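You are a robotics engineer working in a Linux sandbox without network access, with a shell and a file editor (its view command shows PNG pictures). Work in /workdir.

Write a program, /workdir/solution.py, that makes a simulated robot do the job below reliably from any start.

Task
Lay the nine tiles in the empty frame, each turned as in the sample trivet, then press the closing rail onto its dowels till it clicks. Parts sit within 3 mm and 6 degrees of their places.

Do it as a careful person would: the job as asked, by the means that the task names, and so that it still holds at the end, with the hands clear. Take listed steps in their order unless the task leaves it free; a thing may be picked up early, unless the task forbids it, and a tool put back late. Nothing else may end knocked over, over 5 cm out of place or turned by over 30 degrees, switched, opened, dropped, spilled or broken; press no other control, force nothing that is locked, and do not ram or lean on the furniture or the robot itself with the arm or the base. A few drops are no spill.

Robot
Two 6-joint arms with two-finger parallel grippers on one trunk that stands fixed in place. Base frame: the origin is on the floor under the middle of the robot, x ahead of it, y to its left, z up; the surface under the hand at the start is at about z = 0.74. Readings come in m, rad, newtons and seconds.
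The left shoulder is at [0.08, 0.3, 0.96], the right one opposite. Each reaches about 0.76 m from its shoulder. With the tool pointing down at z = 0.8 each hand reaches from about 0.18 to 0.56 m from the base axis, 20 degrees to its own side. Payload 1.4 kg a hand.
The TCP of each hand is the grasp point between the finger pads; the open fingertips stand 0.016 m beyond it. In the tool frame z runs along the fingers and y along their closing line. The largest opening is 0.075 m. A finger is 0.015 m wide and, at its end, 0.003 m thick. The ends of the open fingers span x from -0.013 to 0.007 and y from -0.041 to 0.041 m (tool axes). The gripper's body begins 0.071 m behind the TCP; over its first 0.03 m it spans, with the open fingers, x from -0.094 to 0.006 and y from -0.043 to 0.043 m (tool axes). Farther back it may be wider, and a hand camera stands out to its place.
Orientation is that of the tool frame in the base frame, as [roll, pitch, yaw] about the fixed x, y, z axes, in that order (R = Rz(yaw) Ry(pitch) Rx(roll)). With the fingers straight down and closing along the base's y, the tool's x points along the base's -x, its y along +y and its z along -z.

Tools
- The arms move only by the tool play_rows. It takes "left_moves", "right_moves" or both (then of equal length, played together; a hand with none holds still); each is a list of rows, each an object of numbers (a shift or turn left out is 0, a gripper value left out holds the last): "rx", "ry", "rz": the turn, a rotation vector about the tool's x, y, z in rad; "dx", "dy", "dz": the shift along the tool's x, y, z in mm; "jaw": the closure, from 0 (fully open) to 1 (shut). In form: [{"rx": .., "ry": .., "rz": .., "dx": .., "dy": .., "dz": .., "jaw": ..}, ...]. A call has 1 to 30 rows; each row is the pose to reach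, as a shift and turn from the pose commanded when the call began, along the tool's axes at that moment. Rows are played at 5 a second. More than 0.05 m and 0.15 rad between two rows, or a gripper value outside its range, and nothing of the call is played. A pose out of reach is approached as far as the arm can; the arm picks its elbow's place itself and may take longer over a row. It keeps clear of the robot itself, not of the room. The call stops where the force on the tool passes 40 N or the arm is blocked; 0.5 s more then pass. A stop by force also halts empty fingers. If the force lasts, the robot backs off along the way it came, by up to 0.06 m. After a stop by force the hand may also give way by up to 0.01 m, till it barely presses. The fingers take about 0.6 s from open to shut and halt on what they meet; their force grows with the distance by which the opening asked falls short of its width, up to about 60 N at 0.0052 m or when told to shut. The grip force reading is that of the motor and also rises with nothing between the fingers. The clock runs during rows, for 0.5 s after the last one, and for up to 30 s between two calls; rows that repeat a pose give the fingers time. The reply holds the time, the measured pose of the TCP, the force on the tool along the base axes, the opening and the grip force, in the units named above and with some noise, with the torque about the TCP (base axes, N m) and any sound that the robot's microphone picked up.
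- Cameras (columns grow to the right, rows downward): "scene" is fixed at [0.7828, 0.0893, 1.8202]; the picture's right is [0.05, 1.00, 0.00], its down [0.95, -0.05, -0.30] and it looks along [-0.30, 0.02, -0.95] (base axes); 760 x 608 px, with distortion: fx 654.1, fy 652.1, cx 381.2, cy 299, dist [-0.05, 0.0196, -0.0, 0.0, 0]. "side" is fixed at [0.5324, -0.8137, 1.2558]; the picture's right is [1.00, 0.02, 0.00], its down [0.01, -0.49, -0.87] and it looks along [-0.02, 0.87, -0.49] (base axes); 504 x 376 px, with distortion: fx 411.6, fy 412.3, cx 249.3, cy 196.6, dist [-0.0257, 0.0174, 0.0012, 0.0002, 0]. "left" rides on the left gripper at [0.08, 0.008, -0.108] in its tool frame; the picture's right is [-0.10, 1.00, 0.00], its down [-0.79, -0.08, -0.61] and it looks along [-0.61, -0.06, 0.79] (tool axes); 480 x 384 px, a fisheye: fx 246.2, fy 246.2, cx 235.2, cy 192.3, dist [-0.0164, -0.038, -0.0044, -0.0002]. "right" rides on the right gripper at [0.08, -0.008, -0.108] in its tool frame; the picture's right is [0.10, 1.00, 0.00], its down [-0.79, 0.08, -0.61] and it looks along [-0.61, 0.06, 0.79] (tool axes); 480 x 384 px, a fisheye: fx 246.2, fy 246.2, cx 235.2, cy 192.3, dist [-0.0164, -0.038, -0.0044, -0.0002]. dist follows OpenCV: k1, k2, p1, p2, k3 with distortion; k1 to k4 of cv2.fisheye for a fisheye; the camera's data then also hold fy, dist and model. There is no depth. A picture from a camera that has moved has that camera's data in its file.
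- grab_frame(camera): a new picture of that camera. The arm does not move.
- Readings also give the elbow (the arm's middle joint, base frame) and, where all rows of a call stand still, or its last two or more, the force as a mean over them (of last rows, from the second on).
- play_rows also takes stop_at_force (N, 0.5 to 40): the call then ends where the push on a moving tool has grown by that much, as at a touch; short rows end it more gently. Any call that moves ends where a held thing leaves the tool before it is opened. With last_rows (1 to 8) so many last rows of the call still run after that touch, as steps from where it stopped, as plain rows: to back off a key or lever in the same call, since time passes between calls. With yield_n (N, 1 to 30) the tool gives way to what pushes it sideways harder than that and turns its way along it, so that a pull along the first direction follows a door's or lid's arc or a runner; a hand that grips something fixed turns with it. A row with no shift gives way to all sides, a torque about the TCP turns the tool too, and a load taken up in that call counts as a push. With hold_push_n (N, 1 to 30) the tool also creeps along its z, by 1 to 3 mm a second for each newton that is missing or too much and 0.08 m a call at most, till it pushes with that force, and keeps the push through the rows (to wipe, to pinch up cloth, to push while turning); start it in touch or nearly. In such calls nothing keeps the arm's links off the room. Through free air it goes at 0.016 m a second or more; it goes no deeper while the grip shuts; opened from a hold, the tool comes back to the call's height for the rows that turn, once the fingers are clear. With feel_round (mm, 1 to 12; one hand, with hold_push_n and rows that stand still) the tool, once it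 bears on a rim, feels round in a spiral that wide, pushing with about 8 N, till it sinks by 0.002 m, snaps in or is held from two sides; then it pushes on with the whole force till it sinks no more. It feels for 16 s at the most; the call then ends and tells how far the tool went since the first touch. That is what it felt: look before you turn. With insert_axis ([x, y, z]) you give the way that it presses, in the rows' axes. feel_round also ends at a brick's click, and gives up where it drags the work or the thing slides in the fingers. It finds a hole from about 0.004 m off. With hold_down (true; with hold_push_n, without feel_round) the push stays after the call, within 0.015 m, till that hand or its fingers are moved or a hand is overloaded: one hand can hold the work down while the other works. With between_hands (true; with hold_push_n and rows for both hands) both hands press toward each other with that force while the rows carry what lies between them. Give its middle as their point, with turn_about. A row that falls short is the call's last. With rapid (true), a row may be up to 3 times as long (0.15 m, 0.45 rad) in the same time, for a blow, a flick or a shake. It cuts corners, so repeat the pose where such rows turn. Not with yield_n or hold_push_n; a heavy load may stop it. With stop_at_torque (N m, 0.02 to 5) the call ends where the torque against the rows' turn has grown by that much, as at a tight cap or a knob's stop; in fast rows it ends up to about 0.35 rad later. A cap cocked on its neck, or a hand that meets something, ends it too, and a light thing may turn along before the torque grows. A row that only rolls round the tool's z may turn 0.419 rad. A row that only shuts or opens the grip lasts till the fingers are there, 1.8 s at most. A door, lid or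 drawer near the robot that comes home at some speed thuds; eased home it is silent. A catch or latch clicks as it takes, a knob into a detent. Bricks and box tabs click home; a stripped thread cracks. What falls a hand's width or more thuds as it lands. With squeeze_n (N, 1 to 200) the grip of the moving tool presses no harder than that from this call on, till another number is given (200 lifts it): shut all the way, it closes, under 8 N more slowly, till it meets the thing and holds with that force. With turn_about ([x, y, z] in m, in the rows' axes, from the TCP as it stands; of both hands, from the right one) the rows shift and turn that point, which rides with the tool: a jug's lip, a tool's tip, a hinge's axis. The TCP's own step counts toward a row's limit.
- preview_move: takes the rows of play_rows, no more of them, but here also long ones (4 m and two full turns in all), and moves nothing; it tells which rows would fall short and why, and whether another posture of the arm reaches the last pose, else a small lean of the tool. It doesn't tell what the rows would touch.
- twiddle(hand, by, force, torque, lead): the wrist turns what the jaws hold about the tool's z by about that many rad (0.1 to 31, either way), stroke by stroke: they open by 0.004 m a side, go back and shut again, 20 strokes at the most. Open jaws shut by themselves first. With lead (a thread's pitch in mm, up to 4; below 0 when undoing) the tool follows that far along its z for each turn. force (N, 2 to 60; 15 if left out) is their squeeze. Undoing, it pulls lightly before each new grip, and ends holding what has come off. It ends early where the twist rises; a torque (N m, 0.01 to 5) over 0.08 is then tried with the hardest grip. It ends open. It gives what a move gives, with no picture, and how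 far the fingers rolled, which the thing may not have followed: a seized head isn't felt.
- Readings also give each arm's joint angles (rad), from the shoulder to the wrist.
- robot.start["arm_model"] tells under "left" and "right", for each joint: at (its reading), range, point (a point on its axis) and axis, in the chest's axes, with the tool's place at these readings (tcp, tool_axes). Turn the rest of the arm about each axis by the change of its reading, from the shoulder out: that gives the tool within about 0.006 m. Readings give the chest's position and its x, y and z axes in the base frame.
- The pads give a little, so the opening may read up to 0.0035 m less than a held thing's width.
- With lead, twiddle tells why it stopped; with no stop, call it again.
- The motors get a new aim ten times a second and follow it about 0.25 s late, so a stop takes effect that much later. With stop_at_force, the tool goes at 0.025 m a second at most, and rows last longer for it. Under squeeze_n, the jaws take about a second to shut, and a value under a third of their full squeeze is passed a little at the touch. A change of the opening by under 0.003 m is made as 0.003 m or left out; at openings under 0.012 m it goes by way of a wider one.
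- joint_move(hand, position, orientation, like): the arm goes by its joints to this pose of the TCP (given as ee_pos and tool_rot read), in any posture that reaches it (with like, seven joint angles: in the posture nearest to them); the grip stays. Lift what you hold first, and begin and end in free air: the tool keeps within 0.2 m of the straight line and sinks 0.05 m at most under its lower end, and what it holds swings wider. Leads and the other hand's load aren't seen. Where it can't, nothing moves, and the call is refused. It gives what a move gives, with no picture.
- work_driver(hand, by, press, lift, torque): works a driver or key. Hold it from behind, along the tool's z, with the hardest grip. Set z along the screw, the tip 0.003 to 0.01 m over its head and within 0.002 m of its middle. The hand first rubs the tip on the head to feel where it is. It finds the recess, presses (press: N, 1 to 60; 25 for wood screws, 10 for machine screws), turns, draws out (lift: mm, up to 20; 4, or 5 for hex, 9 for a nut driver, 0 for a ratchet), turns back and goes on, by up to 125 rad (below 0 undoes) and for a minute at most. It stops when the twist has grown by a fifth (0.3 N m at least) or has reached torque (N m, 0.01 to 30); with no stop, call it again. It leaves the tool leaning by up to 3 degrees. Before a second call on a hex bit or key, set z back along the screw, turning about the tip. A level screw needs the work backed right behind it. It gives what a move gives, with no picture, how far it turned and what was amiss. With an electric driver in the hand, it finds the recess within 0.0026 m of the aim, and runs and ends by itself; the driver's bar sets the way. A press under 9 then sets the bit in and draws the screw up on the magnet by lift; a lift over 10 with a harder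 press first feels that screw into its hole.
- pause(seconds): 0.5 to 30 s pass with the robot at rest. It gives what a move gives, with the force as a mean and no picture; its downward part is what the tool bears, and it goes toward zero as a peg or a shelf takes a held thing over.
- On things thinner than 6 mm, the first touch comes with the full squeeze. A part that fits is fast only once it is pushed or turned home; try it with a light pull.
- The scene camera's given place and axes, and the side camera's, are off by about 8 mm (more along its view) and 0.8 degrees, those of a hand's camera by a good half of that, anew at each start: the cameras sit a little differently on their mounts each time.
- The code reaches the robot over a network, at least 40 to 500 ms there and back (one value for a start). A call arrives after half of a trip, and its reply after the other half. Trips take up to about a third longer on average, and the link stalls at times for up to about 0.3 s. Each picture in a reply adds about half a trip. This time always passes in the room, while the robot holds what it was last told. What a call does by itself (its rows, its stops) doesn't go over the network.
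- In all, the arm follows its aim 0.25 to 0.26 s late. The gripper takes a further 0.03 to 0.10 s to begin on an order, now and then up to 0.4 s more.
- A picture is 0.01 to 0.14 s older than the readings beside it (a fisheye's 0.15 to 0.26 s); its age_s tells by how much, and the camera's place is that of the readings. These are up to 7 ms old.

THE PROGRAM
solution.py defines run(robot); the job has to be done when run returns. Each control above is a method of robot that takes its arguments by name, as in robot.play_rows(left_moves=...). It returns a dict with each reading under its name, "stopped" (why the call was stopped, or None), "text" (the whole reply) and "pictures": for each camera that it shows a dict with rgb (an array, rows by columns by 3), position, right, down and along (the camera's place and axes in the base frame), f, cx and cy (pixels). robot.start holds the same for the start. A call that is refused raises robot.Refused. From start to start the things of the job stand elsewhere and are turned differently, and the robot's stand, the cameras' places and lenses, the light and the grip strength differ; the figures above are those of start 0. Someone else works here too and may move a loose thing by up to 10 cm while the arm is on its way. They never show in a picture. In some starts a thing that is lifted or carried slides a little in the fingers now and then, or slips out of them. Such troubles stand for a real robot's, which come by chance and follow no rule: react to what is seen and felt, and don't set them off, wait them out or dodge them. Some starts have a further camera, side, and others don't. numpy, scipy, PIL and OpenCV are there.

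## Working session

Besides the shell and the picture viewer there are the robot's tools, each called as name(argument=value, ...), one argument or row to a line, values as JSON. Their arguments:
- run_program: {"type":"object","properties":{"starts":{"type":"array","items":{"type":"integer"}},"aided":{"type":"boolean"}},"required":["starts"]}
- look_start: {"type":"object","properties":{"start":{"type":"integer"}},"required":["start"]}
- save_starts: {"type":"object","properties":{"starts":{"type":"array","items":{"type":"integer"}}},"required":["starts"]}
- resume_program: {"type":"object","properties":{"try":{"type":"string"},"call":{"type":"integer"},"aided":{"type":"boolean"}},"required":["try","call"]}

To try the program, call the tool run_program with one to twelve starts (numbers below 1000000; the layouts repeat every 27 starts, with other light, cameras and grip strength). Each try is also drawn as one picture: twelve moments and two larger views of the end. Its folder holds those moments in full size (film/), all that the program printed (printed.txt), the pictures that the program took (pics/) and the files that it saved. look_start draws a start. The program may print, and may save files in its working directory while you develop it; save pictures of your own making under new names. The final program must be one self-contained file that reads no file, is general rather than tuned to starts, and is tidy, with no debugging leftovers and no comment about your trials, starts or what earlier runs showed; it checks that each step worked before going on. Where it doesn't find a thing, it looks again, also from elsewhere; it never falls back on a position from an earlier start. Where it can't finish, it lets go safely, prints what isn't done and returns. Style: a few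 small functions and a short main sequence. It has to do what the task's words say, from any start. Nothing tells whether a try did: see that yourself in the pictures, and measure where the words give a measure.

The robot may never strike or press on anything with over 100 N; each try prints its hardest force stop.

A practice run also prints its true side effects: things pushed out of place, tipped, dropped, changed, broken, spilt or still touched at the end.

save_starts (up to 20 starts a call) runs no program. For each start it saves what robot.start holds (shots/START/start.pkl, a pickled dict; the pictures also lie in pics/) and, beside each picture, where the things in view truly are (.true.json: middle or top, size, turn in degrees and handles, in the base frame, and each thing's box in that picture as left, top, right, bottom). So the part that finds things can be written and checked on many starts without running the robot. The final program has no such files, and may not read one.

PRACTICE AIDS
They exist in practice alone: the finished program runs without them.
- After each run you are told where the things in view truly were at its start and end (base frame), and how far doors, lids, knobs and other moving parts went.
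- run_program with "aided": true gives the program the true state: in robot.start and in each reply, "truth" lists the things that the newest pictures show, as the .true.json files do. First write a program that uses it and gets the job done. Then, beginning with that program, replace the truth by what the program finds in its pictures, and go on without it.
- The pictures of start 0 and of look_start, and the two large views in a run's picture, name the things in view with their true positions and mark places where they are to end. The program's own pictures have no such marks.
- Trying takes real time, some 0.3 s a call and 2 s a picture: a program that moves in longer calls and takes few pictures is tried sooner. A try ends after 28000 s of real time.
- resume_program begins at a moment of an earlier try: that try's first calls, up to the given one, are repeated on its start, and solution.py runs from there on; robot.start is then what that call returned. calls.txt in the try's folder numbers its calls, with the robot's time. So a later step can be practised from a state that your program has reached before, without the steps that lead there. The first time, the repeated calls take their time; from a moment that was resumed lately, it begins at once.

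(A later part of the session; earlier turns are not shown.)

```bash
cd /workdir; ls; wc -l src/*.py; cat build.sh
```

```text
O.pkl
an1.py
build.sh
dev_shapes.py
e1.py
e2.py
exp_base.py
g.pkl
geo.pkl
keys.py
kin.py
lay.py
lib.py
m.py
modes.py
mont.py
pics
runs
shots
solution.py
src
src_v1
src_v2
start0
t1.py
t10.py
t11.py
t12.py
t13.py
t2.py
t3.py
t4.py
t5.py
t6.py
t7.py
t8.py
t9.py
u1.py
u2.py
u3.py
v
vis0.py
   99 src/a_geom.py
   97 src/b_things.py
  213 src/c_vision.py
  256 src/d_arm.py
  147 src/e_map.py
  220 src/f_plan.py
  340 src/g_skills.py
  124 src/h_main.py
   75 src/z_dev.py
 1571 total
#!/bin/bash
# build.sh out.py [extra files]: joins the parts
out=$1; shift; cat /workdir/src/[a-y]_*.py "$@" > $out
```

```bash
cd /workdir; cat src/a_geom.py src/b_things.py src/c_vision.py
```

```text
"""Lays nine tiles in a trivet frame as in the sample, then presses the closing rail onto its dowels.

The fixed camera maps the table. All close work is steered by the hand cameras, which measure the
things against the fingers. Tiles go in row by row from the back wall: each is set down a little
short of its cell, where there is room for the fingers, and is then pushed home with the fingertips.
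"""
import itertools
from contextlib import suppress
from dataclasses import dataclass, replace

import cv2
import numpy as np
from scipy import fft, ndimage
from scipy.spatial.transform import Rotation

MM = 0.001
DEG = np.pi / 180
QUARTER = np.pi / 2


class Failed(Exception):
    """A step did not work."""


# ---------------------------------------------------------------- poses (4 x 4 matrices)

def shift(x=0.0, y=0.0, z=0.0):
    pose = np.eye(4)
    pose[:3, 3] = x, y, z
    return pose


def turn(x=0.0, y=0.0, z=0.0):
    pose = np.eye(4)
    pose[:3, :3] = cv2.Rodrigues(np.array([x, y, z], float))[0]
    return pose


def inv(pose):
    return np.linalg.inv(pose)


def norm(vectors):
    return np.linalg.norm(vectors, axis=-1)


def apply(pose, points):
    return np.asarray(points) @ pose[:3, :3].T + pose[:3, 3]


def twist(pose):
    """The shift and the rotation vector of a pose."""
    return np.r_[pose[:3, 3], Rotation.from_matrix(pose[:3, :3]).as_rotvec()]


def untwist(six):
    return shift(*six[:3]) @ turn(*six[3:])


def difference(goal, pose):
    """The shift and the turn, along the base axes, that lead from pose to goal."""
    return np.r_[goal[:3, 3] - pose[:3, 3], twist(goal @ inv(pose))[3:]]


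def pose_of(position, axes):
    pose = shift(*position)
    pose[:3, :3] = Rotation.from_matrix(np.transpose(axes)).as_matrix()
    return pose


def yaw_of(pose):
    return np.arctan2(pose[1, 0] - pose[0, 1], pose[0, 0] + pose[1, 1])


def tilt_of(pose):
    return np.arccos(np.clip(pose[2, 2], -1, 1))


def apart(one, other):
    return norm(one[:2, 3] - other[:2, 3])


def level(pose, z):
    """The same place and yaw, lying flat at height z."""
    return shift(pose[0, 3], pose[1, 3], z) @ turn(z=yaw_of(pose))


def above(pose, height):
    return shift(z=height) @ pose


def wrap(angle, period=2 * np.pi):
    return (angle + period / 2) % period - period / 2


def between(corners, count):
    parts = (np.arange(count)[:, None] + 0.5) / count
    return (corners[:-1, None] + parts * np.diff(corners, axis=0)[:, None]).reshape(-1, corners.shape[1])


# ---------------------------------------------------------------- the things and their looks

TABLE = 0.74
THICK = 10.3 * MM
FLOOR = 10.5 * MM
PITCH = 51 * MM
DOWEL = 85 * MM
ROW_STOPS = {1: 51.5 * MM, 0: 0.7 * MM, -1: -50 * MM}
CELLS = [(row, column) for row in (1, 0, -1) for column in (1, -1, 0)]

GREY, PINE, WALNUT, CLAY, BLACK = (135, 135, 125), (190, 150, 90), (85, 55, 40), (125, 85, 60), (20, 15, 10)
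BLUE, WHITE, YELLOW, RED, GREEN = (35, 65, 135), (215, 215, 195), (215, 170, 30), (175, 70, 35), (55, 120, 65)


def ring(x, y, radii):
    angles = np.arange(len(radii)) * 2 * np.pi / len(radii)
    return np.c_[x + radii * np.cos(angles), y + radii * np.sin(angles)]


def disc(x, y, radius):
    return ring(x, y, np.full(int(20 + 1.5 * radius), radius))


def mirrored(*half):
    return np.array([*half, *((-x, y) for x, y in half[::-1] if x)], float)


class Shape:
    """Boxes (low corner, high corner, top colour, side colour) and marks on the first one's top, in mm."""

    def __init__(self, name, boxes, marks=(), period=2 * np.pi, margin=0.0):
        self.name, self.period, self.margin = name, period, margin
        self.agreement = 0.35 if margin else 0.45
        self.boxes = [(np.array(low) * MM, np.array(high) * MM, top, 0.7 * np.array(side))
                      for low, high, top, side in boxes]
        self.radius = max(norm(corner[:2]) for box in self.boxes for corner in box[:2])
        low, high = np.array(boxes[0][0][:2]), np.array(boxes[0][1][:2])
        self.paint = np.full((*(np.round(10 * (high - low)).astype(int)[::-1] + 1), 3), boxes[0][2], np.uint8)
        samples = [sample for box in boxes for sample in self.box_edges(*box[:2])]
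        for colour, outline in marks:
            cv2.fillPoly(self.paint, [np.round(160 * (outline - low)).astype(np.int32)], colour, shift=4)
            samples += [(np.r_[point, 0], np.r_[along, 0]) for point, along in self.mark_edges(outline)
                        if np.all((point > low + 1.5) & (point < high - 1.5))]
        self.points, self.along = np.transpose(samples, (1, 0, 2)) * MM

    @staticmethod
    def box_edges(low, high):
        for axis, side, z in itertools.product((0, 1), (low, high), (low[2], high[2])):
            for value in np.linspace(low[axis] + 2, high[axis] - 2, int((high[axis] - low[axis]) / 6) + 3):
                point = np.array([side[0], side[1], z], float)
                point[axis] = value
                yield point, np.eye(3)[axis]

    @staticmethod
    def mark_edges(outline):
        for corner, side in zip(outline, np.roll(outline, -1, 0) - outline):
            for part in np.linspace(0, 1, int(norm(side) / 4) + 3)[1:-1]:
                yield corner + part * side, side / norm(side)


def tile_shape(name, colour, marks, period=2 * np.pi):
    return Shape(name, [((-25, -25, -10.5), (25, 25, 0), colour, CLAY)], marks, period)


TILES = [
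    tile_shape('blue tile', BLUE, [
        *((colour, disc(-25, -25, r)) for colour, r in ((WHITE, 42), (BLUE, 37.2), (WHITE, 25.3), (GREEN, 15))),
        *((YELLOW, disc(x, y, 2.75)) for x, y in ((4.7, -15.45), (-2.95, -2.95), (-15.45, 4.7))),
        (WHITE, np.array([(5.8, 5.8), (17.4, 10.1), (20.8, 20.8), (10.1, 17.4)]))]),
    tile_shape('yellow tile', YELLOW, [
        (WHITE, mirrored((25, 13.8), (25, 25))), (BLUE, mirrored((25, 17), (25, 25))),
        (WHITE, mirrored((8.1, -25), (15.2, -7.8), (0, 12))), (RED, mirrored((4, -25), (9.55, -8.3), (0, 5.7))),
        (BLUE, disc(18.6, 6.2, 2.65)), (BLUE, disc(-18.6, 6.2, 2.65))]),
    tile_shape('green tile', GREEN, [
        (WHITE, ring(0, 0, np.tile([24.2, 12], 8))), (RED, disc(0, 0, 7.5)), (YELLOW, disc(0, 0, 2.9))], QUARTER),
]
RAIL = Shape('rail', [((-93.5, -8.5, -10), (93.5, 8.5, 0), WALNUT, WALNUT)],
             [(BLACK, disc(85, 0, 3.3)), (BLACK, disc(-85, 0, 3.3))], np.pi, margin=12 * MM)
WALL_BOXES = [((76.7, -93.5, 0), (93.5, 93.5, 6), WALNUT, WALNUT), ((-76, 76.7, 0), (76.7, 93.5, 6), WALNUT, WALNUT),
              ((-76, -93.5, 0), (76.7, -76.7, 6), WALNUT, WALNUT)]
FRAME = Shape('frame', [((-93.5, -93.5, -9), (93.5, 93.5, 0), PINE, PINE), *WALL_BOXES], margin=2 * MM)
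WALLS = Shape('walls', WALL_BOXES + [((-88, y - 3, 0), (-82, y + 3, 10), PINE, PINE) for y in (85, -85)])
EASEL = Shape('easel', [((-165, -120, -60), (110, 120, 5), WALNUT, WALNUT)])
EASEL_TILT = 55 * DEG
RAIL_SEAT = shift(-84.3 * MM, 0, 10.7 * MM) @ turn(z=QUARTER)


@dataclass(eq=False)
class Thing:
    """The pose is that of the middle of the top; the frame's is on its floor, with x toward the back wall."""
    shape: Shape
    pose: np.ndarray

    def moved(self, motion):
        return Thing(self.shape, motion @ self.pose)


# ---------------------------------------------------------------- seeing

OPPONENT = np.array([[0.4, 0.4, 0.4], [0.7, -0.7, 0], [0.4, 0.4, -0.8]], np.float32).T
FREE = np.array([0.02, 0.02, 0.02, 0.1, 0.1, 0.1])
FLAT = np.array([0.02, 0.02, 1e-5, 1e-4, 1e-4, 0.1])


def project(picture, points):
    """Pixels of points given in the camera's own axes."""
    x, y, z = np.moveaxis(points, -1, 0)
    k = picture['dist']
    if picture['model'] == 'fisheye':
        r = np.hypot(x, y) + 1e-12
        angle = np.minimum(np.arctan2(r, z), 1.3)
        scale = angle * np.polyval([*k[::-1], 1], angle ** 2) / r
        u, v = x * scale, y * scale
    else:
        x, y = x / z, y / z
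        r2 = x * x + y * y
        scale = np.polyval([k[4], k[1], k[0], 1], r2)
        u = x * scale + 2 * k[2] * x * y + k[3] * (r2 + 2 * x * x)
        v = y * scale + 2 * k[3] * x * y + k[2] * (r2 + 2 * y * y)
    return np.stack([picture['f'] * u + picture['cx'], picture['fy'] * v + picture['cy']], -1)


def sample(image, pixels):
    return cv2.remap(image, pixels.astype(np.float32), None, cv2.INTER_LINEAR)


def normals(pixels, ahead):
    along = ahead - pixels
    return np.c_[along[:, 1], -along[:, 0]] / (norm(along)[:, None] + 1e-12)


def camera_pose(picture):
    return pose_of(picture['position'], [picture['right'], picture['down'], picture['along']])


class View:
    """A picture, the camera's pose and the part of the picture that nothing hides."""

    def __init__(self, picture, pose):
        self.picture, self.pose = picture, pose
        self.image = picture['rgb'].astype(np.float32) @ OPPONENT
        self.clear = np.ones(self.image.shape[:2], np.float32)
        if picture['model'] == 'fisheye':
            v, u = np.indices(self.clear.shape)
            self.clear[np.hypot(u - picture['cx'], v - picture['cy']) > 0.93 * picture['f']] = 0

    def pixels(self, points):
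        return project(self.picture, apply(inv(self.pose), points))

    def rays(self, pixels):
        c = self.picture
        undistort = cv2.fisheye.undistortPoints if c['model'] == 'fisheye' else cv2.undistortPoints
        matrix = np.array([[c['f'], 0, c['cx']], [0, c['fy'], c['cy']], [0, 0, 1.0]])
        flat = undistort(pixels.reshape(-1, 1, 2).astype(float), matrix, np.array(c['dist'], float))[:, 0]
        return np.c_[flat, np.ones(len(flat))] @ self.pose[:3, :3].T

    def hide(self, outline):
        """Leaves out what lies within a closed outline in space."""
        pixels = self.pixels(between(np.r_[outline, outline[:1]], 8))
        polygon = [np.round(pixels).astype(np.int32)]
        cv2.fillPoly(self.clear, polygon, 0)
        cv2.polylines(self.clear, polygon, True, 0, 3)

    def hide_thing(self, thing):
        for low, high, _, _ in thing.shape.boxes:
            corners = apply(thing.pose, list(itertools.product(*zip(low, high))))
            hull = cv2.convexHull(self.pixels(corners).astype(np.float32), returnPoints=False)
            self.hide(corners[hull[:, 0]])


def cast(origin, rays, things):
    """The colour that each ray meets, and after how many of its lengths."""
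    colour, depth = np.full((len(rays), 3), GREY, np.float32), np.full(len(rays), np.inf)
    for thing in things:
        start, ways = apply(inv(thing.pose), origin), (rays @ thing.pose[:3, :3]).T + 1e-12
        for index, (low, high, top, side) in enumerate(thing.shape.boxes):
            one, other = (low - start)[:, None] / ways, (high - start)[:, None] / ways
            entries = np.minimum(one, other)
            entry = entries.max(0)
            hit = np.flatnonzero((entry < np.maximum(one, other).min(0)) & (entry > 0) & (entry < depth))
            depth[hit], colour[hit] = entry[hit], side
            hit = hit[entries[2, hit] == entry[hit]]
            u, v = np.round(1e4 * ((start - low)[:2, None] + ways[:2, hit] * entry[hit])).astype(int)
            colour[hit] = top if index else thing.shape.paint[v, u]
    return colour @ OPPONENT, depth


def plane_grid(plane, half, step):
    x, y = (np.arange(-round(h / step), round(h / step) + 1) * step for h in np.broadcast_to(half, 2))
    return apply(plane, np.stack(np.meshgrid(x, y, 0.0, indexing='ij'), -1)[:, :, 0])


def template(things, plane, eye, step):
    """How the things look on the plane from eye, and which part of that counts."""
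    shape = things[0].shape
    grid = plane_grid(plane, shape.radius + shape.margin, step / 2)[:-1, :-1]
    colour, depth = cast(eye, grid.reshape(-1, 3) - eye, things)
    covered = (depth < (np.inf if shape.margin else 1 + 1e-6)).reshape(grid.shape[:2])
    mask = (ndimage.distance_transform_edt(~covered) * step / 2 <= shape.margin).astype(np.float32)
    colour = cv2.GaussianBlur(colour.reshape(grid.shape), (0, 0), 2)
    keep = slice((len(grid) // 2) % 2, None, 2)
    return colour[keep, keep], mask[keep, keep]


def likeness(view, plane, half, step, templates, tint=1):
    """The correlation of each template with the picture at each place of the plane, and those places."""
    size = len(templates[0][1])
    grid = plane_grid(plane, np.asarray(half) + size // 2 * step, step)
    pixels = view.pixels(grid)
    spacing = np.median(norm(np.diff(pixels, axis=1)))
    seen = sample(cv2.GaussianBlur(view.image, (0, 0), 0.3 + 0.6 * spacing), pixels)
    shape = [fft.next_fast_len(n, True) for n in seen.shape[:2]]
    rows, columns = np.array(seen.shape[:2]) - size + 1

    def spectra(colour, weight):
        colour = colour * np.float32(tint)
        layers = np.dstack([np.ones_like(weight), (colour ** 2).sum(2), colour]) * weight[..., None]
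        return fft.rfft2(np.moveaxis(layers, 2, 0), shape)

    picture, scores = spectra(seen, sample(view.clear, pixels)), []
    for colour, mask in templates:
        model = spectra(colour, mask).conj()
        sums = fft.irfft2(np.array([*(picture * model[0]), *(picture[0] * model[1:]),
                                    (picture[2:] * model[2:]).sum(0)]), shape)[:, :rows, :columns]
        count = np.maximum(sums[0], 1)
        spread = [np.maximum(sums[i] - (sums[i + 1:i + 4] ** 2).sum(0) / count, 0) + 40 * count for i in (1, 5)]
        shared = sums[9] - (sums[2:5] * sums[6:9]).sum(0) / count
        scores.append(shared / np.sqrt(spread[0] * spread[1]) * np.minimum(1, count / mask.sum() / 0.4))
    return np.array(scores), grid[size // 2:size // 2 + rows, size // 2:size // 2 + columns]


def candidates(view, thing, half, swing, riders=(), tint=1):
    """Yields (score, pose) where the thing may lie, within half of its place and swing of its yaw."""
    shape, plane = thing.shape, thing.pose
    step = min(max(2 * MM, shape.radius / 30), 4 * MM)
    pace = 2.5 * step / shape.radius
    count = int(min(swing, shape.period / 2) / pace + 0.5)
    spins = [turn(z=yaw) for yaw in np.arange(-count, count + 1) * pace]
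    eye = view.pose[:3, 3] if np.max(half) < 0.05 else apply(plane, [0, 0, 10.0])
    templates = [template([t.moved(plane @ spin @ inv(plane)) for t in (thing, *riders)], plane, eye, step)
                 for spin in spins]
    scores, places = likeness(view, plane, half, step, templates, tint)
    best = scores.max(0)
    peaks = np.argwhere((best == ndimage.maximum_filter(best, 11)) & (best > 0.4))
    for i, j in sorted(peaks, key=lambda peak: -best[tuple(peak)]):
        yield best[i, j], shift(*places[i, j] - plane[:3, 3]) @ plane @ spins[scores[:, i, j].argmax()]


def find_edges(view, group, others, scale):
    """Seeks the edges of a group of things in the picture, each across its expected place.

    Gives the edge points that should show, where they were found, their normals and their weights.
    """
    eye, scene, shape = view.pose[:3, 3], [*group, *others], group[0].shape
    points, ahead = (np.vstack([apply(thing.pose, thing.shape.points + reach * thing.shape.along)[::3 if index else 1]
                                for index, thing in enumerate(group)]) for reach in (0, 0.1))
    pixels = view.pixels(points)
    across = normals(pixels, view.pixels(ahead))
    lines = pixels[:, None] + across[:, None] * (np.arange(36)[:, None] - 17.5) * scale / 2
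    keep = np.flatnonzero((sample(view.clear, lines[:, 14:22]).min(1) > 0.99)
                          & (cast(eye, points - eye, scene)[1] > 0.995))
    if len(keep) < 12:
        raise Failed(f'the {shape.name} is hidden')
    wanted = cast(eye, view.rays(lines[keep, 10:26]), scene)[0].reshape(-1, 16, 3)
    shows = norm(wanted[:, 9] - wanted[:, 6]) > 25
    if shows.sum() < 12:
        raise Failed(f'the {shape.name} is hidden')
    keep = keep[shows]
    wanted = np.diff(ndimage.gaussian_filter1d(wanted[shows], 2.0, axis=1, mode='nearest'), axis=1)
    seen = np.diff(sample(cv2.GaussianBlur(view.image, (0, 0), 0.6 * scale), lines[keep]), axis=1)
    seen = np.lib.stride_tricks.sliding_window_view(seen, 15, axis=1)
    score = np.einsum('nsck,nkc->ns', seen, wanted / norm(norm(wanted))[:, None, None])
    score /= np.sqrt((seen ** 2).sum((2, 3)) + 30)
    peak = (score[:, 1:-1] - 0.0006 * (np.arange(19) - 9) ** 2).argmax(1) + 1
    before, top, after = (score[np.arange(len(peak)), peak + i] for i in (-1, 0, 1))
    offset = peak - 10 + np.clip((after - before) / np.maximum(4 * top - 2 * (before + after), 1e-6), -1, 1)
    found = pixels[keep] + across[keep] * offset[:, None] * scale / 2
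    return apply(inv(group[0].pose), points[keep]), found, across[keep], top ** 2 * (top > 0.6)


def fit(view, thing, others=(), riders=(), slack=FREE, scales=(3, 2, 1.4, 1, 1)):
    """The pose that brings the edges of a thing and its riders onto those in the picture, and the share that agree."""
    x, pose = np.zeros(6), thing.pose
    for scale in scales:
        group = [member.moved(pose @ inv(thing.pose)) for member in (thing, *riders)]
        try:
            points, found, across, weight = find_edges(view, group, others, scale)
        except Failed:
            return thing.pose, 0.0
        miss, *nudged = [((view.pixels(apply(thing.pose @ untwist(x + nudge), points)) - found) * across).sum(1)
                         for nudge in np.vstack([np.zeros(6), 1e-5 * np.eye(6)])]
        slope = (np.array(nudged) - miss) / 1e-5
        for width in (4, 2, 1, 0.7, 0.5, 0.5):
            trust = slope * weight / (1 + (miss / (width * scale)) ** 2) ** 2 / scale ** 2
            change = -np.linalg.solve(trust @ slope.T + np.diag(slack ** -2), trust @ miss + x / slack ** 2)
            x, miss = x + change, miss + change @ slope
        pose = thing.pose @ untwist(x)
    return pose, np.mean((np.abs(miss) < 0.8) & (weight > 0))


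def locate(view, thing, others=(), riders=(), half=15 * MM, swing=6 * DEG, slack=FREE):
    """The thing's pose in the view, sought round its expected one; None if it does not show there."""
    for _, pose in itertools.islice(candidates(view, thing, half, swing, riders), 3):
        carried = [rider.moved(pose @ inv(thing.pose)) for rider in riders]
        pose, agreement = fit(view, Thing(thing.shape, pose), others, carried, slack)
        if agreement > thing.shape.agreement:
            return pose
    return None
```

```bash
cd /workdir; cat src/d_arm.py src/e_map.py
```

```text
# ---------------------------------------------------------------- the arms

OPENING = 75 * MM
TIP = 16 * MM
FINGER = MM * np.array([(-42.7, 0, -35.7), (-26.8, 0, -11.3), (-18.1, 0, 2.6), (-6, 0, 15.7), (3.7, 0, 15.7),
                        (6, 0.8, 13.7), (6, 1.9, 12.3), (6, 6.4, -12.9), (6, 14.3, -31.9), (6, 23, -53)])
FINGER_ROOT = MM * np.array([(6, 25, -70), (-65, 0, -70)])
PALM = MM * np.array([(10, -70, -61), (10, 70, -61), (10, 70, -160), (10, -70, -160)])
JOINTS = [0, 1, 3, 4, 5, 6]
STICTION = np.array([3.5, 15, 6, 11, 6.5, 6]) * 1e-3
SPARE = np.array([0.05, 0.08, 0.27, 0.06, 0.06, 0.08])
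SCATTER = np.array([1.3, 3, 3.5, 4, 2.5, 2]) * 1e-3


def fingers(outline, gap):
    """An outline of one finger, placed on both, in the tool's axes."""
    one = outline + [0, gap / 2, 0]
    return one, one * [1, -1, 1]


def find_mount(picture, nominal, gap):
    """The camera's true place on the hand, from the dark outline of the fingers in its picture."""
    grey = np.log(cv2.GaussianBlur(picture['rgb'].astype(np.float32).mean(2), (0, 0), 0.8) + 10)
    one, other = fingers(between(FINGER, 4), gap)
    points = apply(inv(nominal), np.r_[one, other[::-1]])
    pixels = project(picture, points)
    outward = normals(pixels, pixels + np.vstack([np.gradient(side, axis=0) for side in np.split(pixels, 2)]))
    best = np.zeros(3)
    for step, count, width in ((1.5, 11, 2.5), (0.5, 4, 1.3), (0.15, 4, 1.0)):
        trials = best + np.array(list(itertools.product(range(-count, count + 1), repeat=3))) * step * MM * [1, 1, 1.5]
        pixels = project(picture, points - trials[:, None])
        contrast = np.tanh(2 * (sample(grey, pixels + width * outward) - sample(grey, pixels - width * outward))).mean(1)
        best = trials[contrast.argmax()]
    return nominal @ shift(*best), contrast.max()


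def pointing(lean, roll=0.0):
    """The tool's turn with the fingers down and leaning toward x, the hand camera behind them."""
    return turn(y=-lean) @ turn(z=roll) @ turn(y=np.pi)


class Arm:
    """One arm. Poses are true ones: the readings, put right by what the hand camera has measured."""

    def __init__(self, robot, name):
        self.robot, self.name, self.reading = robot, name, robot.start
        model, chest = robot.start['arm_model'][name], np.array(robot.start['chest position'])
        self.zero = np.array(model['at'])[JOINTS]
        self.limits = np.array(model['range'])[JOINTS].T + [[0.05], [-0.05]]
        self.limits[0, 2] = 0.45
        self.pivots = np.array(model['point'])[JOINTS] + chest
        self.axes = np.array(model['axis'])[JOINTS] / norm(np.array(model['axis'])[JOINTS])[:, None]
        self.home = pose_of(chest + model['tcp'], model['tool_axes'])
        self.base = self.pivots[0]
        self.bias, self.doubt = np.zeros(9), np.diag(np.r_[[0.015, 0.015, 0.005], DEG * np.array([1, 1, 1, 3, 3, 3])] ** 2)
        self.rest_shift, self.rest_turn = np.zeros(3), np.eye(4)
        self.sag, self.stiction = np.zeros(6), STICTION
        self.note(robot.start)
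        self.mount, self.contrast = inv(self.read_pose) @ camera_pose(robot.start['pictures'][name]), 0.0
        self.aim, self.load = self.joints, None

    # ---- kinematics

    def chain(self, joints):
        """The tool's pose at these joint angles, and how it moves with each of them."""
        pose, axes, pivots = np.eye(4), np.zeros((6, 3)), np.zeros((6, 3))
        for i, (axis, pivot, angle) in enumerate(zip(self.axes, self.pivots, joints - self.zero)):
            axes[i], pivots[i] = pose[:3, :3] @ axis, apply(pose, pivot)
            step = turn(*axis * angle)
            step[:3, 3] = pivot - step[:3, :3] @ pivot
            pose = pose @ step
        pose = pose @ self.home
        return pose, np.c_[np.cross(axes, pose[:3, 3] - pivots), axes].T

    def solve(self, goal, joints, low, high):
        """The joint angles that come nearest to the goal, and whether they reach it."""
        weight, last = np.array([1, 1, 1, 0.2, 0.2, 0.2]), np.inf
        for _ in range(40):
            pose, slope = self.chain(joints)
            miss, slope = weight * difference(goal, pose), weight[:, None] * slope
            if norm(miss) < 2e-5 or abs(last - norm(miss)) < 0.01 * norm(miss):
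                break
            step = slope.T @ np.linalg.solve(slope @ slope.T + 2e-5 * np.eye(6), miss)
            joints, last = np.clip(joints + step * min(1, 0.5 / np.abs(step).max()), low, high), norm(miss)
        return joints, norm(miss) < 3e-4

    def true_pose(self, joints):
        return shift(*self.bias[:3] + self.rest_shift) @ self.chain(joints + self.bias[3:])[0] @ self.rest_turn

    def joints_for(self, pose, guess=None, spare=0.0):
        """The joint readings for a true pose, and whether the arm reaches it with the spare angles left."""
        goal = shift(*-self.bias[:3] - self.rest_shift) @ pose @ inv(self.rest_turn)
        if guess is None:
            x, y = goal[:2, 3] - self.base[:2]
            side = apply(turn(z=-np.arctan2(y, x)), goal[:3, 1])
            guess = np.array([np.arctan2(y, x), 0.8, 1.4, 0.8, QUARTER, np.arctan2(side[0], side[1])])
        low, high = self.limits + self.bias[3:]
        joints, reached = self.solve(goal, guess + self.bias[3:], low + spare, high - spare)
        return joints - self.bias[3:], reached

    def distance(self, pose):
        return norm(pose[:2, 3] - self.base[:2])

    def bearing(self, pose):
        return np.arctan2(*(pose[:2, 3] - self.base[:2])[::-1])

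    def reaches(self, *poses):
        """Whether the arm gets to all these poses, with the hand clear of the robot itself."""
        for pose in poses:
            joints, reached = self.joints_for(pose, spare=SPARE)
            tool = self.chain(joints)[0]
            folded = self.distance(tool @ shift(*BULK[0, :3])) < 0.1
            if not reached or folded or room(KEEP_OUT, tool, [ROBOT_STAND]) < 0:
                return False
        return True

    # ---- readings and calibration

    def note(self, reply):
        self.reading = reply
        self.gap = reply[self.name + '_finger_gap']
        self.read_pose = shift(*reply[self.name + '_ee_pos'])
        self.read_pose[:3, :3] = Rotation.from_euler('xyz', reply[self.name + '_tool_rot']).as_matrix()
        self.joints = self.solve(self.read_pose, np.array(reply[self.name + '_joint angles'])[JOINTS], -9, 9)[0]

    @property
    def pose(self):
        return self.true_pose(self.joints)

    def correct(self, pose):
        """Takes in a measured pose of the tool: learns the joints' offsets and keeps the rest as it is here."""
        self.rest_shift, self.rest_turn = np.zeros(3), np.eye(4)
        slope = np.c_[np.eye(6)[:, :3], self.chain(self.joints + self.bias[3:])[1]]
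        self.doubt += np.diag(np.r_[[0.5 * MM] * 3, [0.05 * DEG] * 6] ** 2)
        noise = np.diag(np.array([4 * MM, 4 * MM, 2 * MM, DEG, DEG, 1.5 * DEG]) ** 2)
        gain = self.doubt @ slope.T @ inv(slope @ self.doubt @ slope.T + noise)
        self.bias = self.bias + gain @ difference(pose, self.pose)
        self.doubt = self.doubt - gain @ slope @ self.doubt
        model = self.pose
        self.rest_shift = pose[:3, 3] - model[:3, 3]
        self.rest_turn[:3, :3] = model[:3, :3].T @ pose[:3, :3]

    def call(self, control, **arguments):
        try:
            self.note(getattr(self.robot, control)(**arguments))
        except self.robot.Refused as refusal:
            raise Failed(f'the {self.name} arm: {refusal}') from None

    def photograph(self):
        return self.robot.grab_frame(camera=self.name)['pictures'][self.name]

    def measure_mount(self):
        """Takes the camera's place from a new picture if the fingers stand out better than before."""
        picture = self.photograph()
        mount, contrast = find_mount(picture, inv(self.read_pose) @ camera_pose(picture), self.gap)
        if contrast > self.contrast:
            self.mount, self.contrast = mount, contrast

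    def view(self):
        """A new picture from the hand camera, without the gripper's own parts."""
        view, pose = View(self.photograph(), self.pose @ self.mount), self.pose
        for outline in fingers(np.r_[FINGER, FINGER_ROOT], self.gap):
            view.hide(apply(pose, outline))
        view.hide(apply(pose, PALM))
        return view

    # ---- motion

    def play(self, aims, jaw=None, **options):
        """Plays rows to the joint aims, in as many calls as it takes."""
        for first in range(0, len(aims), 30):
            chunk, origin = aims[first:first + 30], inv(self.chain(self.aim)[0])
            steps = [twist(origin @ self.chain(aim)[0]) * [1e3, 1e3, 1e3, 1, 1, 1] for aim in chunk]
            rows = [dict(zip(('dx', 'dy', 'dz', 'rx', 'ry', 'rz'), step.tolist())) for step in steps]
            if jaw is not None:
                rows[0]['jaw'] = jaw
            self.call('play_rows', **{self.name + '_moves': rows}, **options)
            self.aim = chunk[-1]
            if self.reading['stopped']:
                self.aim = self.joints
                raise Failed(f"the {self.name} arm stopped: {self.reading['stopped']}")
            if 'out of reach' in self.reading['text']:
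                self.aim = self.joints
                with suppress(Failed):
                    self.jump(self.joints)

    def jump(self, joints):
        """Goes by the joints to these angles, which also makes the robot's aim known."""
        pose = self.chain(joints)[0]
        self.call('joint_move', hand=self.name, position=pose[:3, 3].tolist(), like=np.insert(joints, 2, 0).tolist(),
                  orientation=Rotation.from_matrix(pose[:3, :3]).as_euler('xyz').tolist())
        self.aim = joints

    def follow(self, path, free=True, **options):
        """Leads the joints through the path. Each is aimed ahead by its friction, which is learnt in free air."""
        aims = [self.aim]
        for here, there in zip([self.joints, *path], path):
            ways = np.sign(there - here)
            lead = self.sag + ways * self.stiction
            for aim in [here + lead] * (len(aims) == 1) + [there + lead]:
                step = twist(inv(self.chain(aims[-1])[0]) @ self.chain(aim)[0])
                count = 2 + int(max(norm(step[:3]) / 0.045, norm(step[3:]) / 0.135))
                aims += list(np.linspace(aims[-1], aim, count)[1:])
        self.play(aims[1:] + aims[-1:], **options)
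        short = np.clip(path[-1] - self.joints, -0.012, 0.012) * np.abs(ways) * free
        self.sag = np.clip(self.sag + 0.35 * short, -0.02, 0.02)
        self.stiction = np.clip(self.stiction + 0.1 * ways * short, 0.5 * STICTION, 1.6 * STICTION)

    def nudge(self, goal, tolerance):
        """A small move. Joints move in jerks, so only those are used that do more good than harm."""
        miss = difference(goal, self.pose) / tolerance
        slope = self.chain(self.joints + self.bias[3:])[1] / tolerance[:, None]
        options = []
        for used in list(itertools.product((0, 1), repeat=6))[1:]:
            step = np.linalg.lstsq(slope * used, miss, rcond=None)[0] * used
            options.append((norm(miss - slope @ step) ** 2 + ((slope * used * SCATTER) ** 2).sum(), step))
        self.follow([self.joints + min(options, key=lambda option: option[0])[1]])

    def way(self, joints, goal):
        """Joint angles along a line to the goal, straight except near the shoulder, with the lean changing evenly."""
        end, path = self.joints_for(goal)[0], []
        start, goal = self.true_pose(joints), self.true_pose(end)
        least = min(0.3, self.distance(start), self.distance(goal))
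        count = int(max(norm(goal[:3, 3] - start[:3, 3]) / 0.022, np.abs(end - joints).max() / 0.07)) + 2
        for part in (1 - np.cos(np.arange(1, count) * np.pi / count)) / 2:
            guess, blend = joints + part * (end - joints), start + part * (goal - start)
            pose = self.true_pose(guess)
            pose = pose @ turn(*np.cross(blend[2, :3] / norm(blend[2, :3]), pose[2, :3]))
            pose[:3, 3] = blend[:3, 3]
            pose[:2, 3] += (pose[:2, 3] - self.base[:2]) * max(0, least / self.distance(pose) - 1)
            path.append(self.joints_for(pose, guess)[0])
        return path + [end]

    def move(self, *goals, **options):
        if norm(difference(goals[-1], self.true_pose(self.joints_for(goals[-1])[0]))[:3]) > 2 * MM:
            raise Failed(f'the {self.name} arm does not reach a place')
        path = [self.joints]
        for goal in goals:
            path += self.way(path[-1], goal)
        self.follow(path[1:], **options)

    def is_at(self, goal, tolerance):
        return np.all(np.abs(difference(goal, self.pose)) < tolerance)

    def settle(self, goal, tolerance):
        if not self.is_at(goal, 5 * tolerance):
            self.move(goal)
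        for _ in range(6):
            if not self.is_at(goal, tolerance):
                self.nudge(goal, tolerance)

    def set_gap(self, gap, **options):
        if abs(gap - self.gap) > 2 * MM:
            self.play([self.aim] * 3, jaw=float(np.clip(1 - gap / OPENING, 0, 1)), **options)


# ---------------------------------------------------------------- what lies where

def read_sample(view, guess):
    """The sample's pose and, for each cell, its tile and that tile's quarter turns; None if it does not show well."""
    kinds = [(shape, turns) for shape in TILES for turns in range(round(shape.period / QUARTER))]
    above, readings = np.array([0, 0, 10.0]), []
    templates = [template([Thing(shape, turn(z=turns * QUARTER))], np.eye(4), above, PITCH / 20)
                 for shape, turns in kinds]
    for stretch in np.linspace(-0.15, 0.15, 21):
        plane = shift(*stretch * (guess[:3, 3] - view.pose[:3, 3])) @ guess
        scores, places = likeness(view, plane, (0.22, 0.25), PITCH / 20, templates)
        total = sum(np.roll(scores.max(0), (-20 * row, -20 * column), (0, 1)) for row, column in CELLS)[20:-20, 20:-20]
        i, j = np.array(np.unravel_index(total.argmax(), total.shape)) + 20
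        readings.append((total.max(), shift(*places[i, j] - plane[:3, 3]) @ plane,
                         {(row, column): scores[:, i + 20 * row, j + 20 * column] for row, column in CELLS}))
    _, pose, cells = max(readings, key=lambda reading: reading[0])
    if min(scores.max() for scores in cells.values()) < 0.55:
        return None
    return pose, {cell: kinds[scores.argmax()] for cell, scores in cells.items()}


class Table:
    """The map of the table: the frame, the sample, the loose things and the tiles that are laid."""

    def __init__(self):
        self.frame, self.easel, self.pattern = None, None, None
        self.loose, self.laid, self.rail, self.closed = [], {}, None, False
        self.mishaps, self.misses = [], []

    def place(self, cell):
        """Where a cell's tile belongs, in the frame's axes."""
        return shift(cell[0] * PITCH, cell[1] * PITCH, THICK) @ turn(z=self.pattern[cell][1] * QUARTER)

    def laid_tiles(self):
        return [tile.moved(self.frame.pose) for tile in self.laid.values()]

    def laid_things(self):
        return self.laid_tiles() + ([self.rail.moved(self.frame.pose)] if self.rail else [])

    def things(self, but=None):
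        return [thing for thing in (self.frame, *self.laid_things(), *self.loose) if thing is not but]

    def suits(self, tile, cell):
        """Whether a tile is the cell's kind, is turned its way and lies in line to be pushed or spread into it."""
        miss = difference(inv(self.frame.pose) @ tile.pose, self.place(cell))
        return (tile.shape is self.pattern[cell][0] and -40 * MM < miss[0] < 5 * MM and abs(miss[1]) < 14 * MM
                and abs(wrap(miss[5], tile.shape.period)) < 10 * DEG)

    def adopt(self, thing, cell):
        self.loose.remove(thing)
        if thing.shape is RAIL:
            self.rail = thing.moved(inv(self.frame.pose))
        else:
            self.laid[cell] = thing.moved(inv(self.frame.pose))

    def is_short(self, cell):
        return self.laid[cell].pose[0, 3] < ROW_STOPS[cell[0]] - 1.3 * MM

    def is_narrow(self, row):
        outer = [self.laid[cell].pose[1, 3] for cell in ((row, 1), (row, -1)) if cell in self.laid]
        return len(outer) == 2 and (row, 0) not in self.laid and outer[0] - outer[1] < 101.8 * MM

    def strays(self):
        return [thing for thing in self.loose if self.in_frame(thing.pose, 20 * MM)]

    def foremost(self):
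        """The laid cells that have no tile in front of them."""
        return [(row, column) for row, column in self.laid if (row - 1, column) not in self.laid]

    def grudge(self, arm, tool):
        """A cost for taking hold as in a step that went wrong."""
        return sum(0.4 for other, pose in self.mishaps
                   if other is arm and apart(pose, tool) < 0.01 and norm(difference(pose, tool)[3:]) < 6 * DEG)

    def open_cells(self):
        """The cells that can be filled now: rows from the back, and in a row the middle last."""
        left = [cell for cell in CELLS if cell not in self.laid]
        return [cell for cell in left if cell[0] == left[0][0] and abs(cell[1]) == abs(left[0][1])]

    def missing(self, shape):
        """How many things of this shape are still to be put in and are not on the map."""
        wanted = int(not self.rail) if shape is RAIL else sum(self.pattern[cell][0] is shape for cell in CELLS if cell not in self.laid)
        return wanted - sum(thing.shape is shape for thing in self.loose)

    def in_frame(self, pose, margin=0.0):
        return np.abs((inv(self.frame.pose) @ pose)[:2, 3]).max() < FRAME.boxes[0][1][0] + margin

    def resting(self, shape, pose):
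        """The pose of a thing that lies flat at this place."""
        return level(pose, TABLE + FLOOR * self.in_frame(pose) - shape.boxes[0][0][2])

    def find_frame(self, view):
        """Puts the frame on the map if the view shows it, leaving out the shadow behind its back wall."""
        guess, half = (self.frame, 0.13) if self.frame else (Thing(FRAME, shift(0.5, 0, TABLE + FLOOR)), (0.3, 0.5))
        score, pose = next(candidates(view, guess, half, 0.5, self.laid_things()), (0, None))
        if score > 0.66:
            view.hide(apply(pose, MM * np.array([(86, -100, 0), (112, -100, 0), (112, 100, 0), (86, 100, 0)])))
            self.frame = Thing(FRAME, pose)
            self.frame.pose = fit(view, self.frame, riders=self.laid_things(), slack=FLAT)[0]
        return self.frame is not None

    def find_sample(self, view):
        reading = read_sample(view, shift(0.25, 0, 0.12) @ self.frame.pose @ turn(y=-EASEL_TILT))
        if reading:
            self.easel, self.pattern = Thing(EASEL, reading[0]), reading[1]
        return self.pattern is not None

    def find_loose(self, view, thorough=False):
        """Puts what the view shows on the map. Things that it does not show stay, as far as their number allows."""
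        for thing in (self.easel, *([] if thorough else self.laid_tiles())):
            view.hide_thing(thing)
        for shape in [*TILES, RAIL]:
            known = [thing for thing in self.loose if thing.shape is shape]
            self.loose = [thing for thing in self.loose if thing.shape is not shape]
            if shape is RAIL:
                view.hide_thing(self.frame)
            for thing in [*self.sightings(view, shape), *known] if self.missing(shape) > 0 else ():
                if self.missing(shape) > 0 and not any(is_same(thing, other) for other in self.things()):
                    self.loose.append(thing)

    def sightings(self, view, shape):
        """The things of this shape that the view shows, the clearest first."""
        plane, found = shift(0.5, 0, TABLE + THICK), []
        tint = (0.25, 3, 0.5) if shape is RAIL else 1
        for score, pose in itertools.islice(candidates(view, Thing(shape, plane), (0.34, 0.66), np.pi, tint=tint), 10):
            pose, agreement = fit(view, Thing(shape, pose), slack=FLAT, scales=(1.5, 1))
            agreement -= 0.25 * sum(apart(pose, other) < 0.02 for other in self.misses)
            shown = sample(view.clear, view.pixels(apply(pose, shape.points))[None]).mean()
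            if score > 0.55 and shown > 0.7 and (is_brown(view, pose) and score + agreement > 0.95 if shape is RAIL
                                                 else score + agreement > 1.15):
                found.append((score + agreement, Thing(shape, self.resting(shape, pose))))
        return [thing for _, thing in sorted(found, key=lambda sighting: -sighting[0])]


def is_same(one, other):
    return (one.shape is other.shape and apart(one.pose, other.pose) < 0.03
            and abs(wrap(yaw_of(one.pose) - yaw_of(other.pose), one.shape.period)) < 20 * DEG)


def is_brown(view, pose):
    """Whether a rail at this pose is redder than the table beside it, as shadows and the robot's parts are not."""
    strip = plane_grid(pose, (0.07, 0.02), 0.005)
    light, red, _ = np.median(sample(view.image, view.pixels(strip)), axis=0).T
    redness = red / (light + 10)
    return redness[4] > max(redness[0], redness[-1]) + 0.02
```

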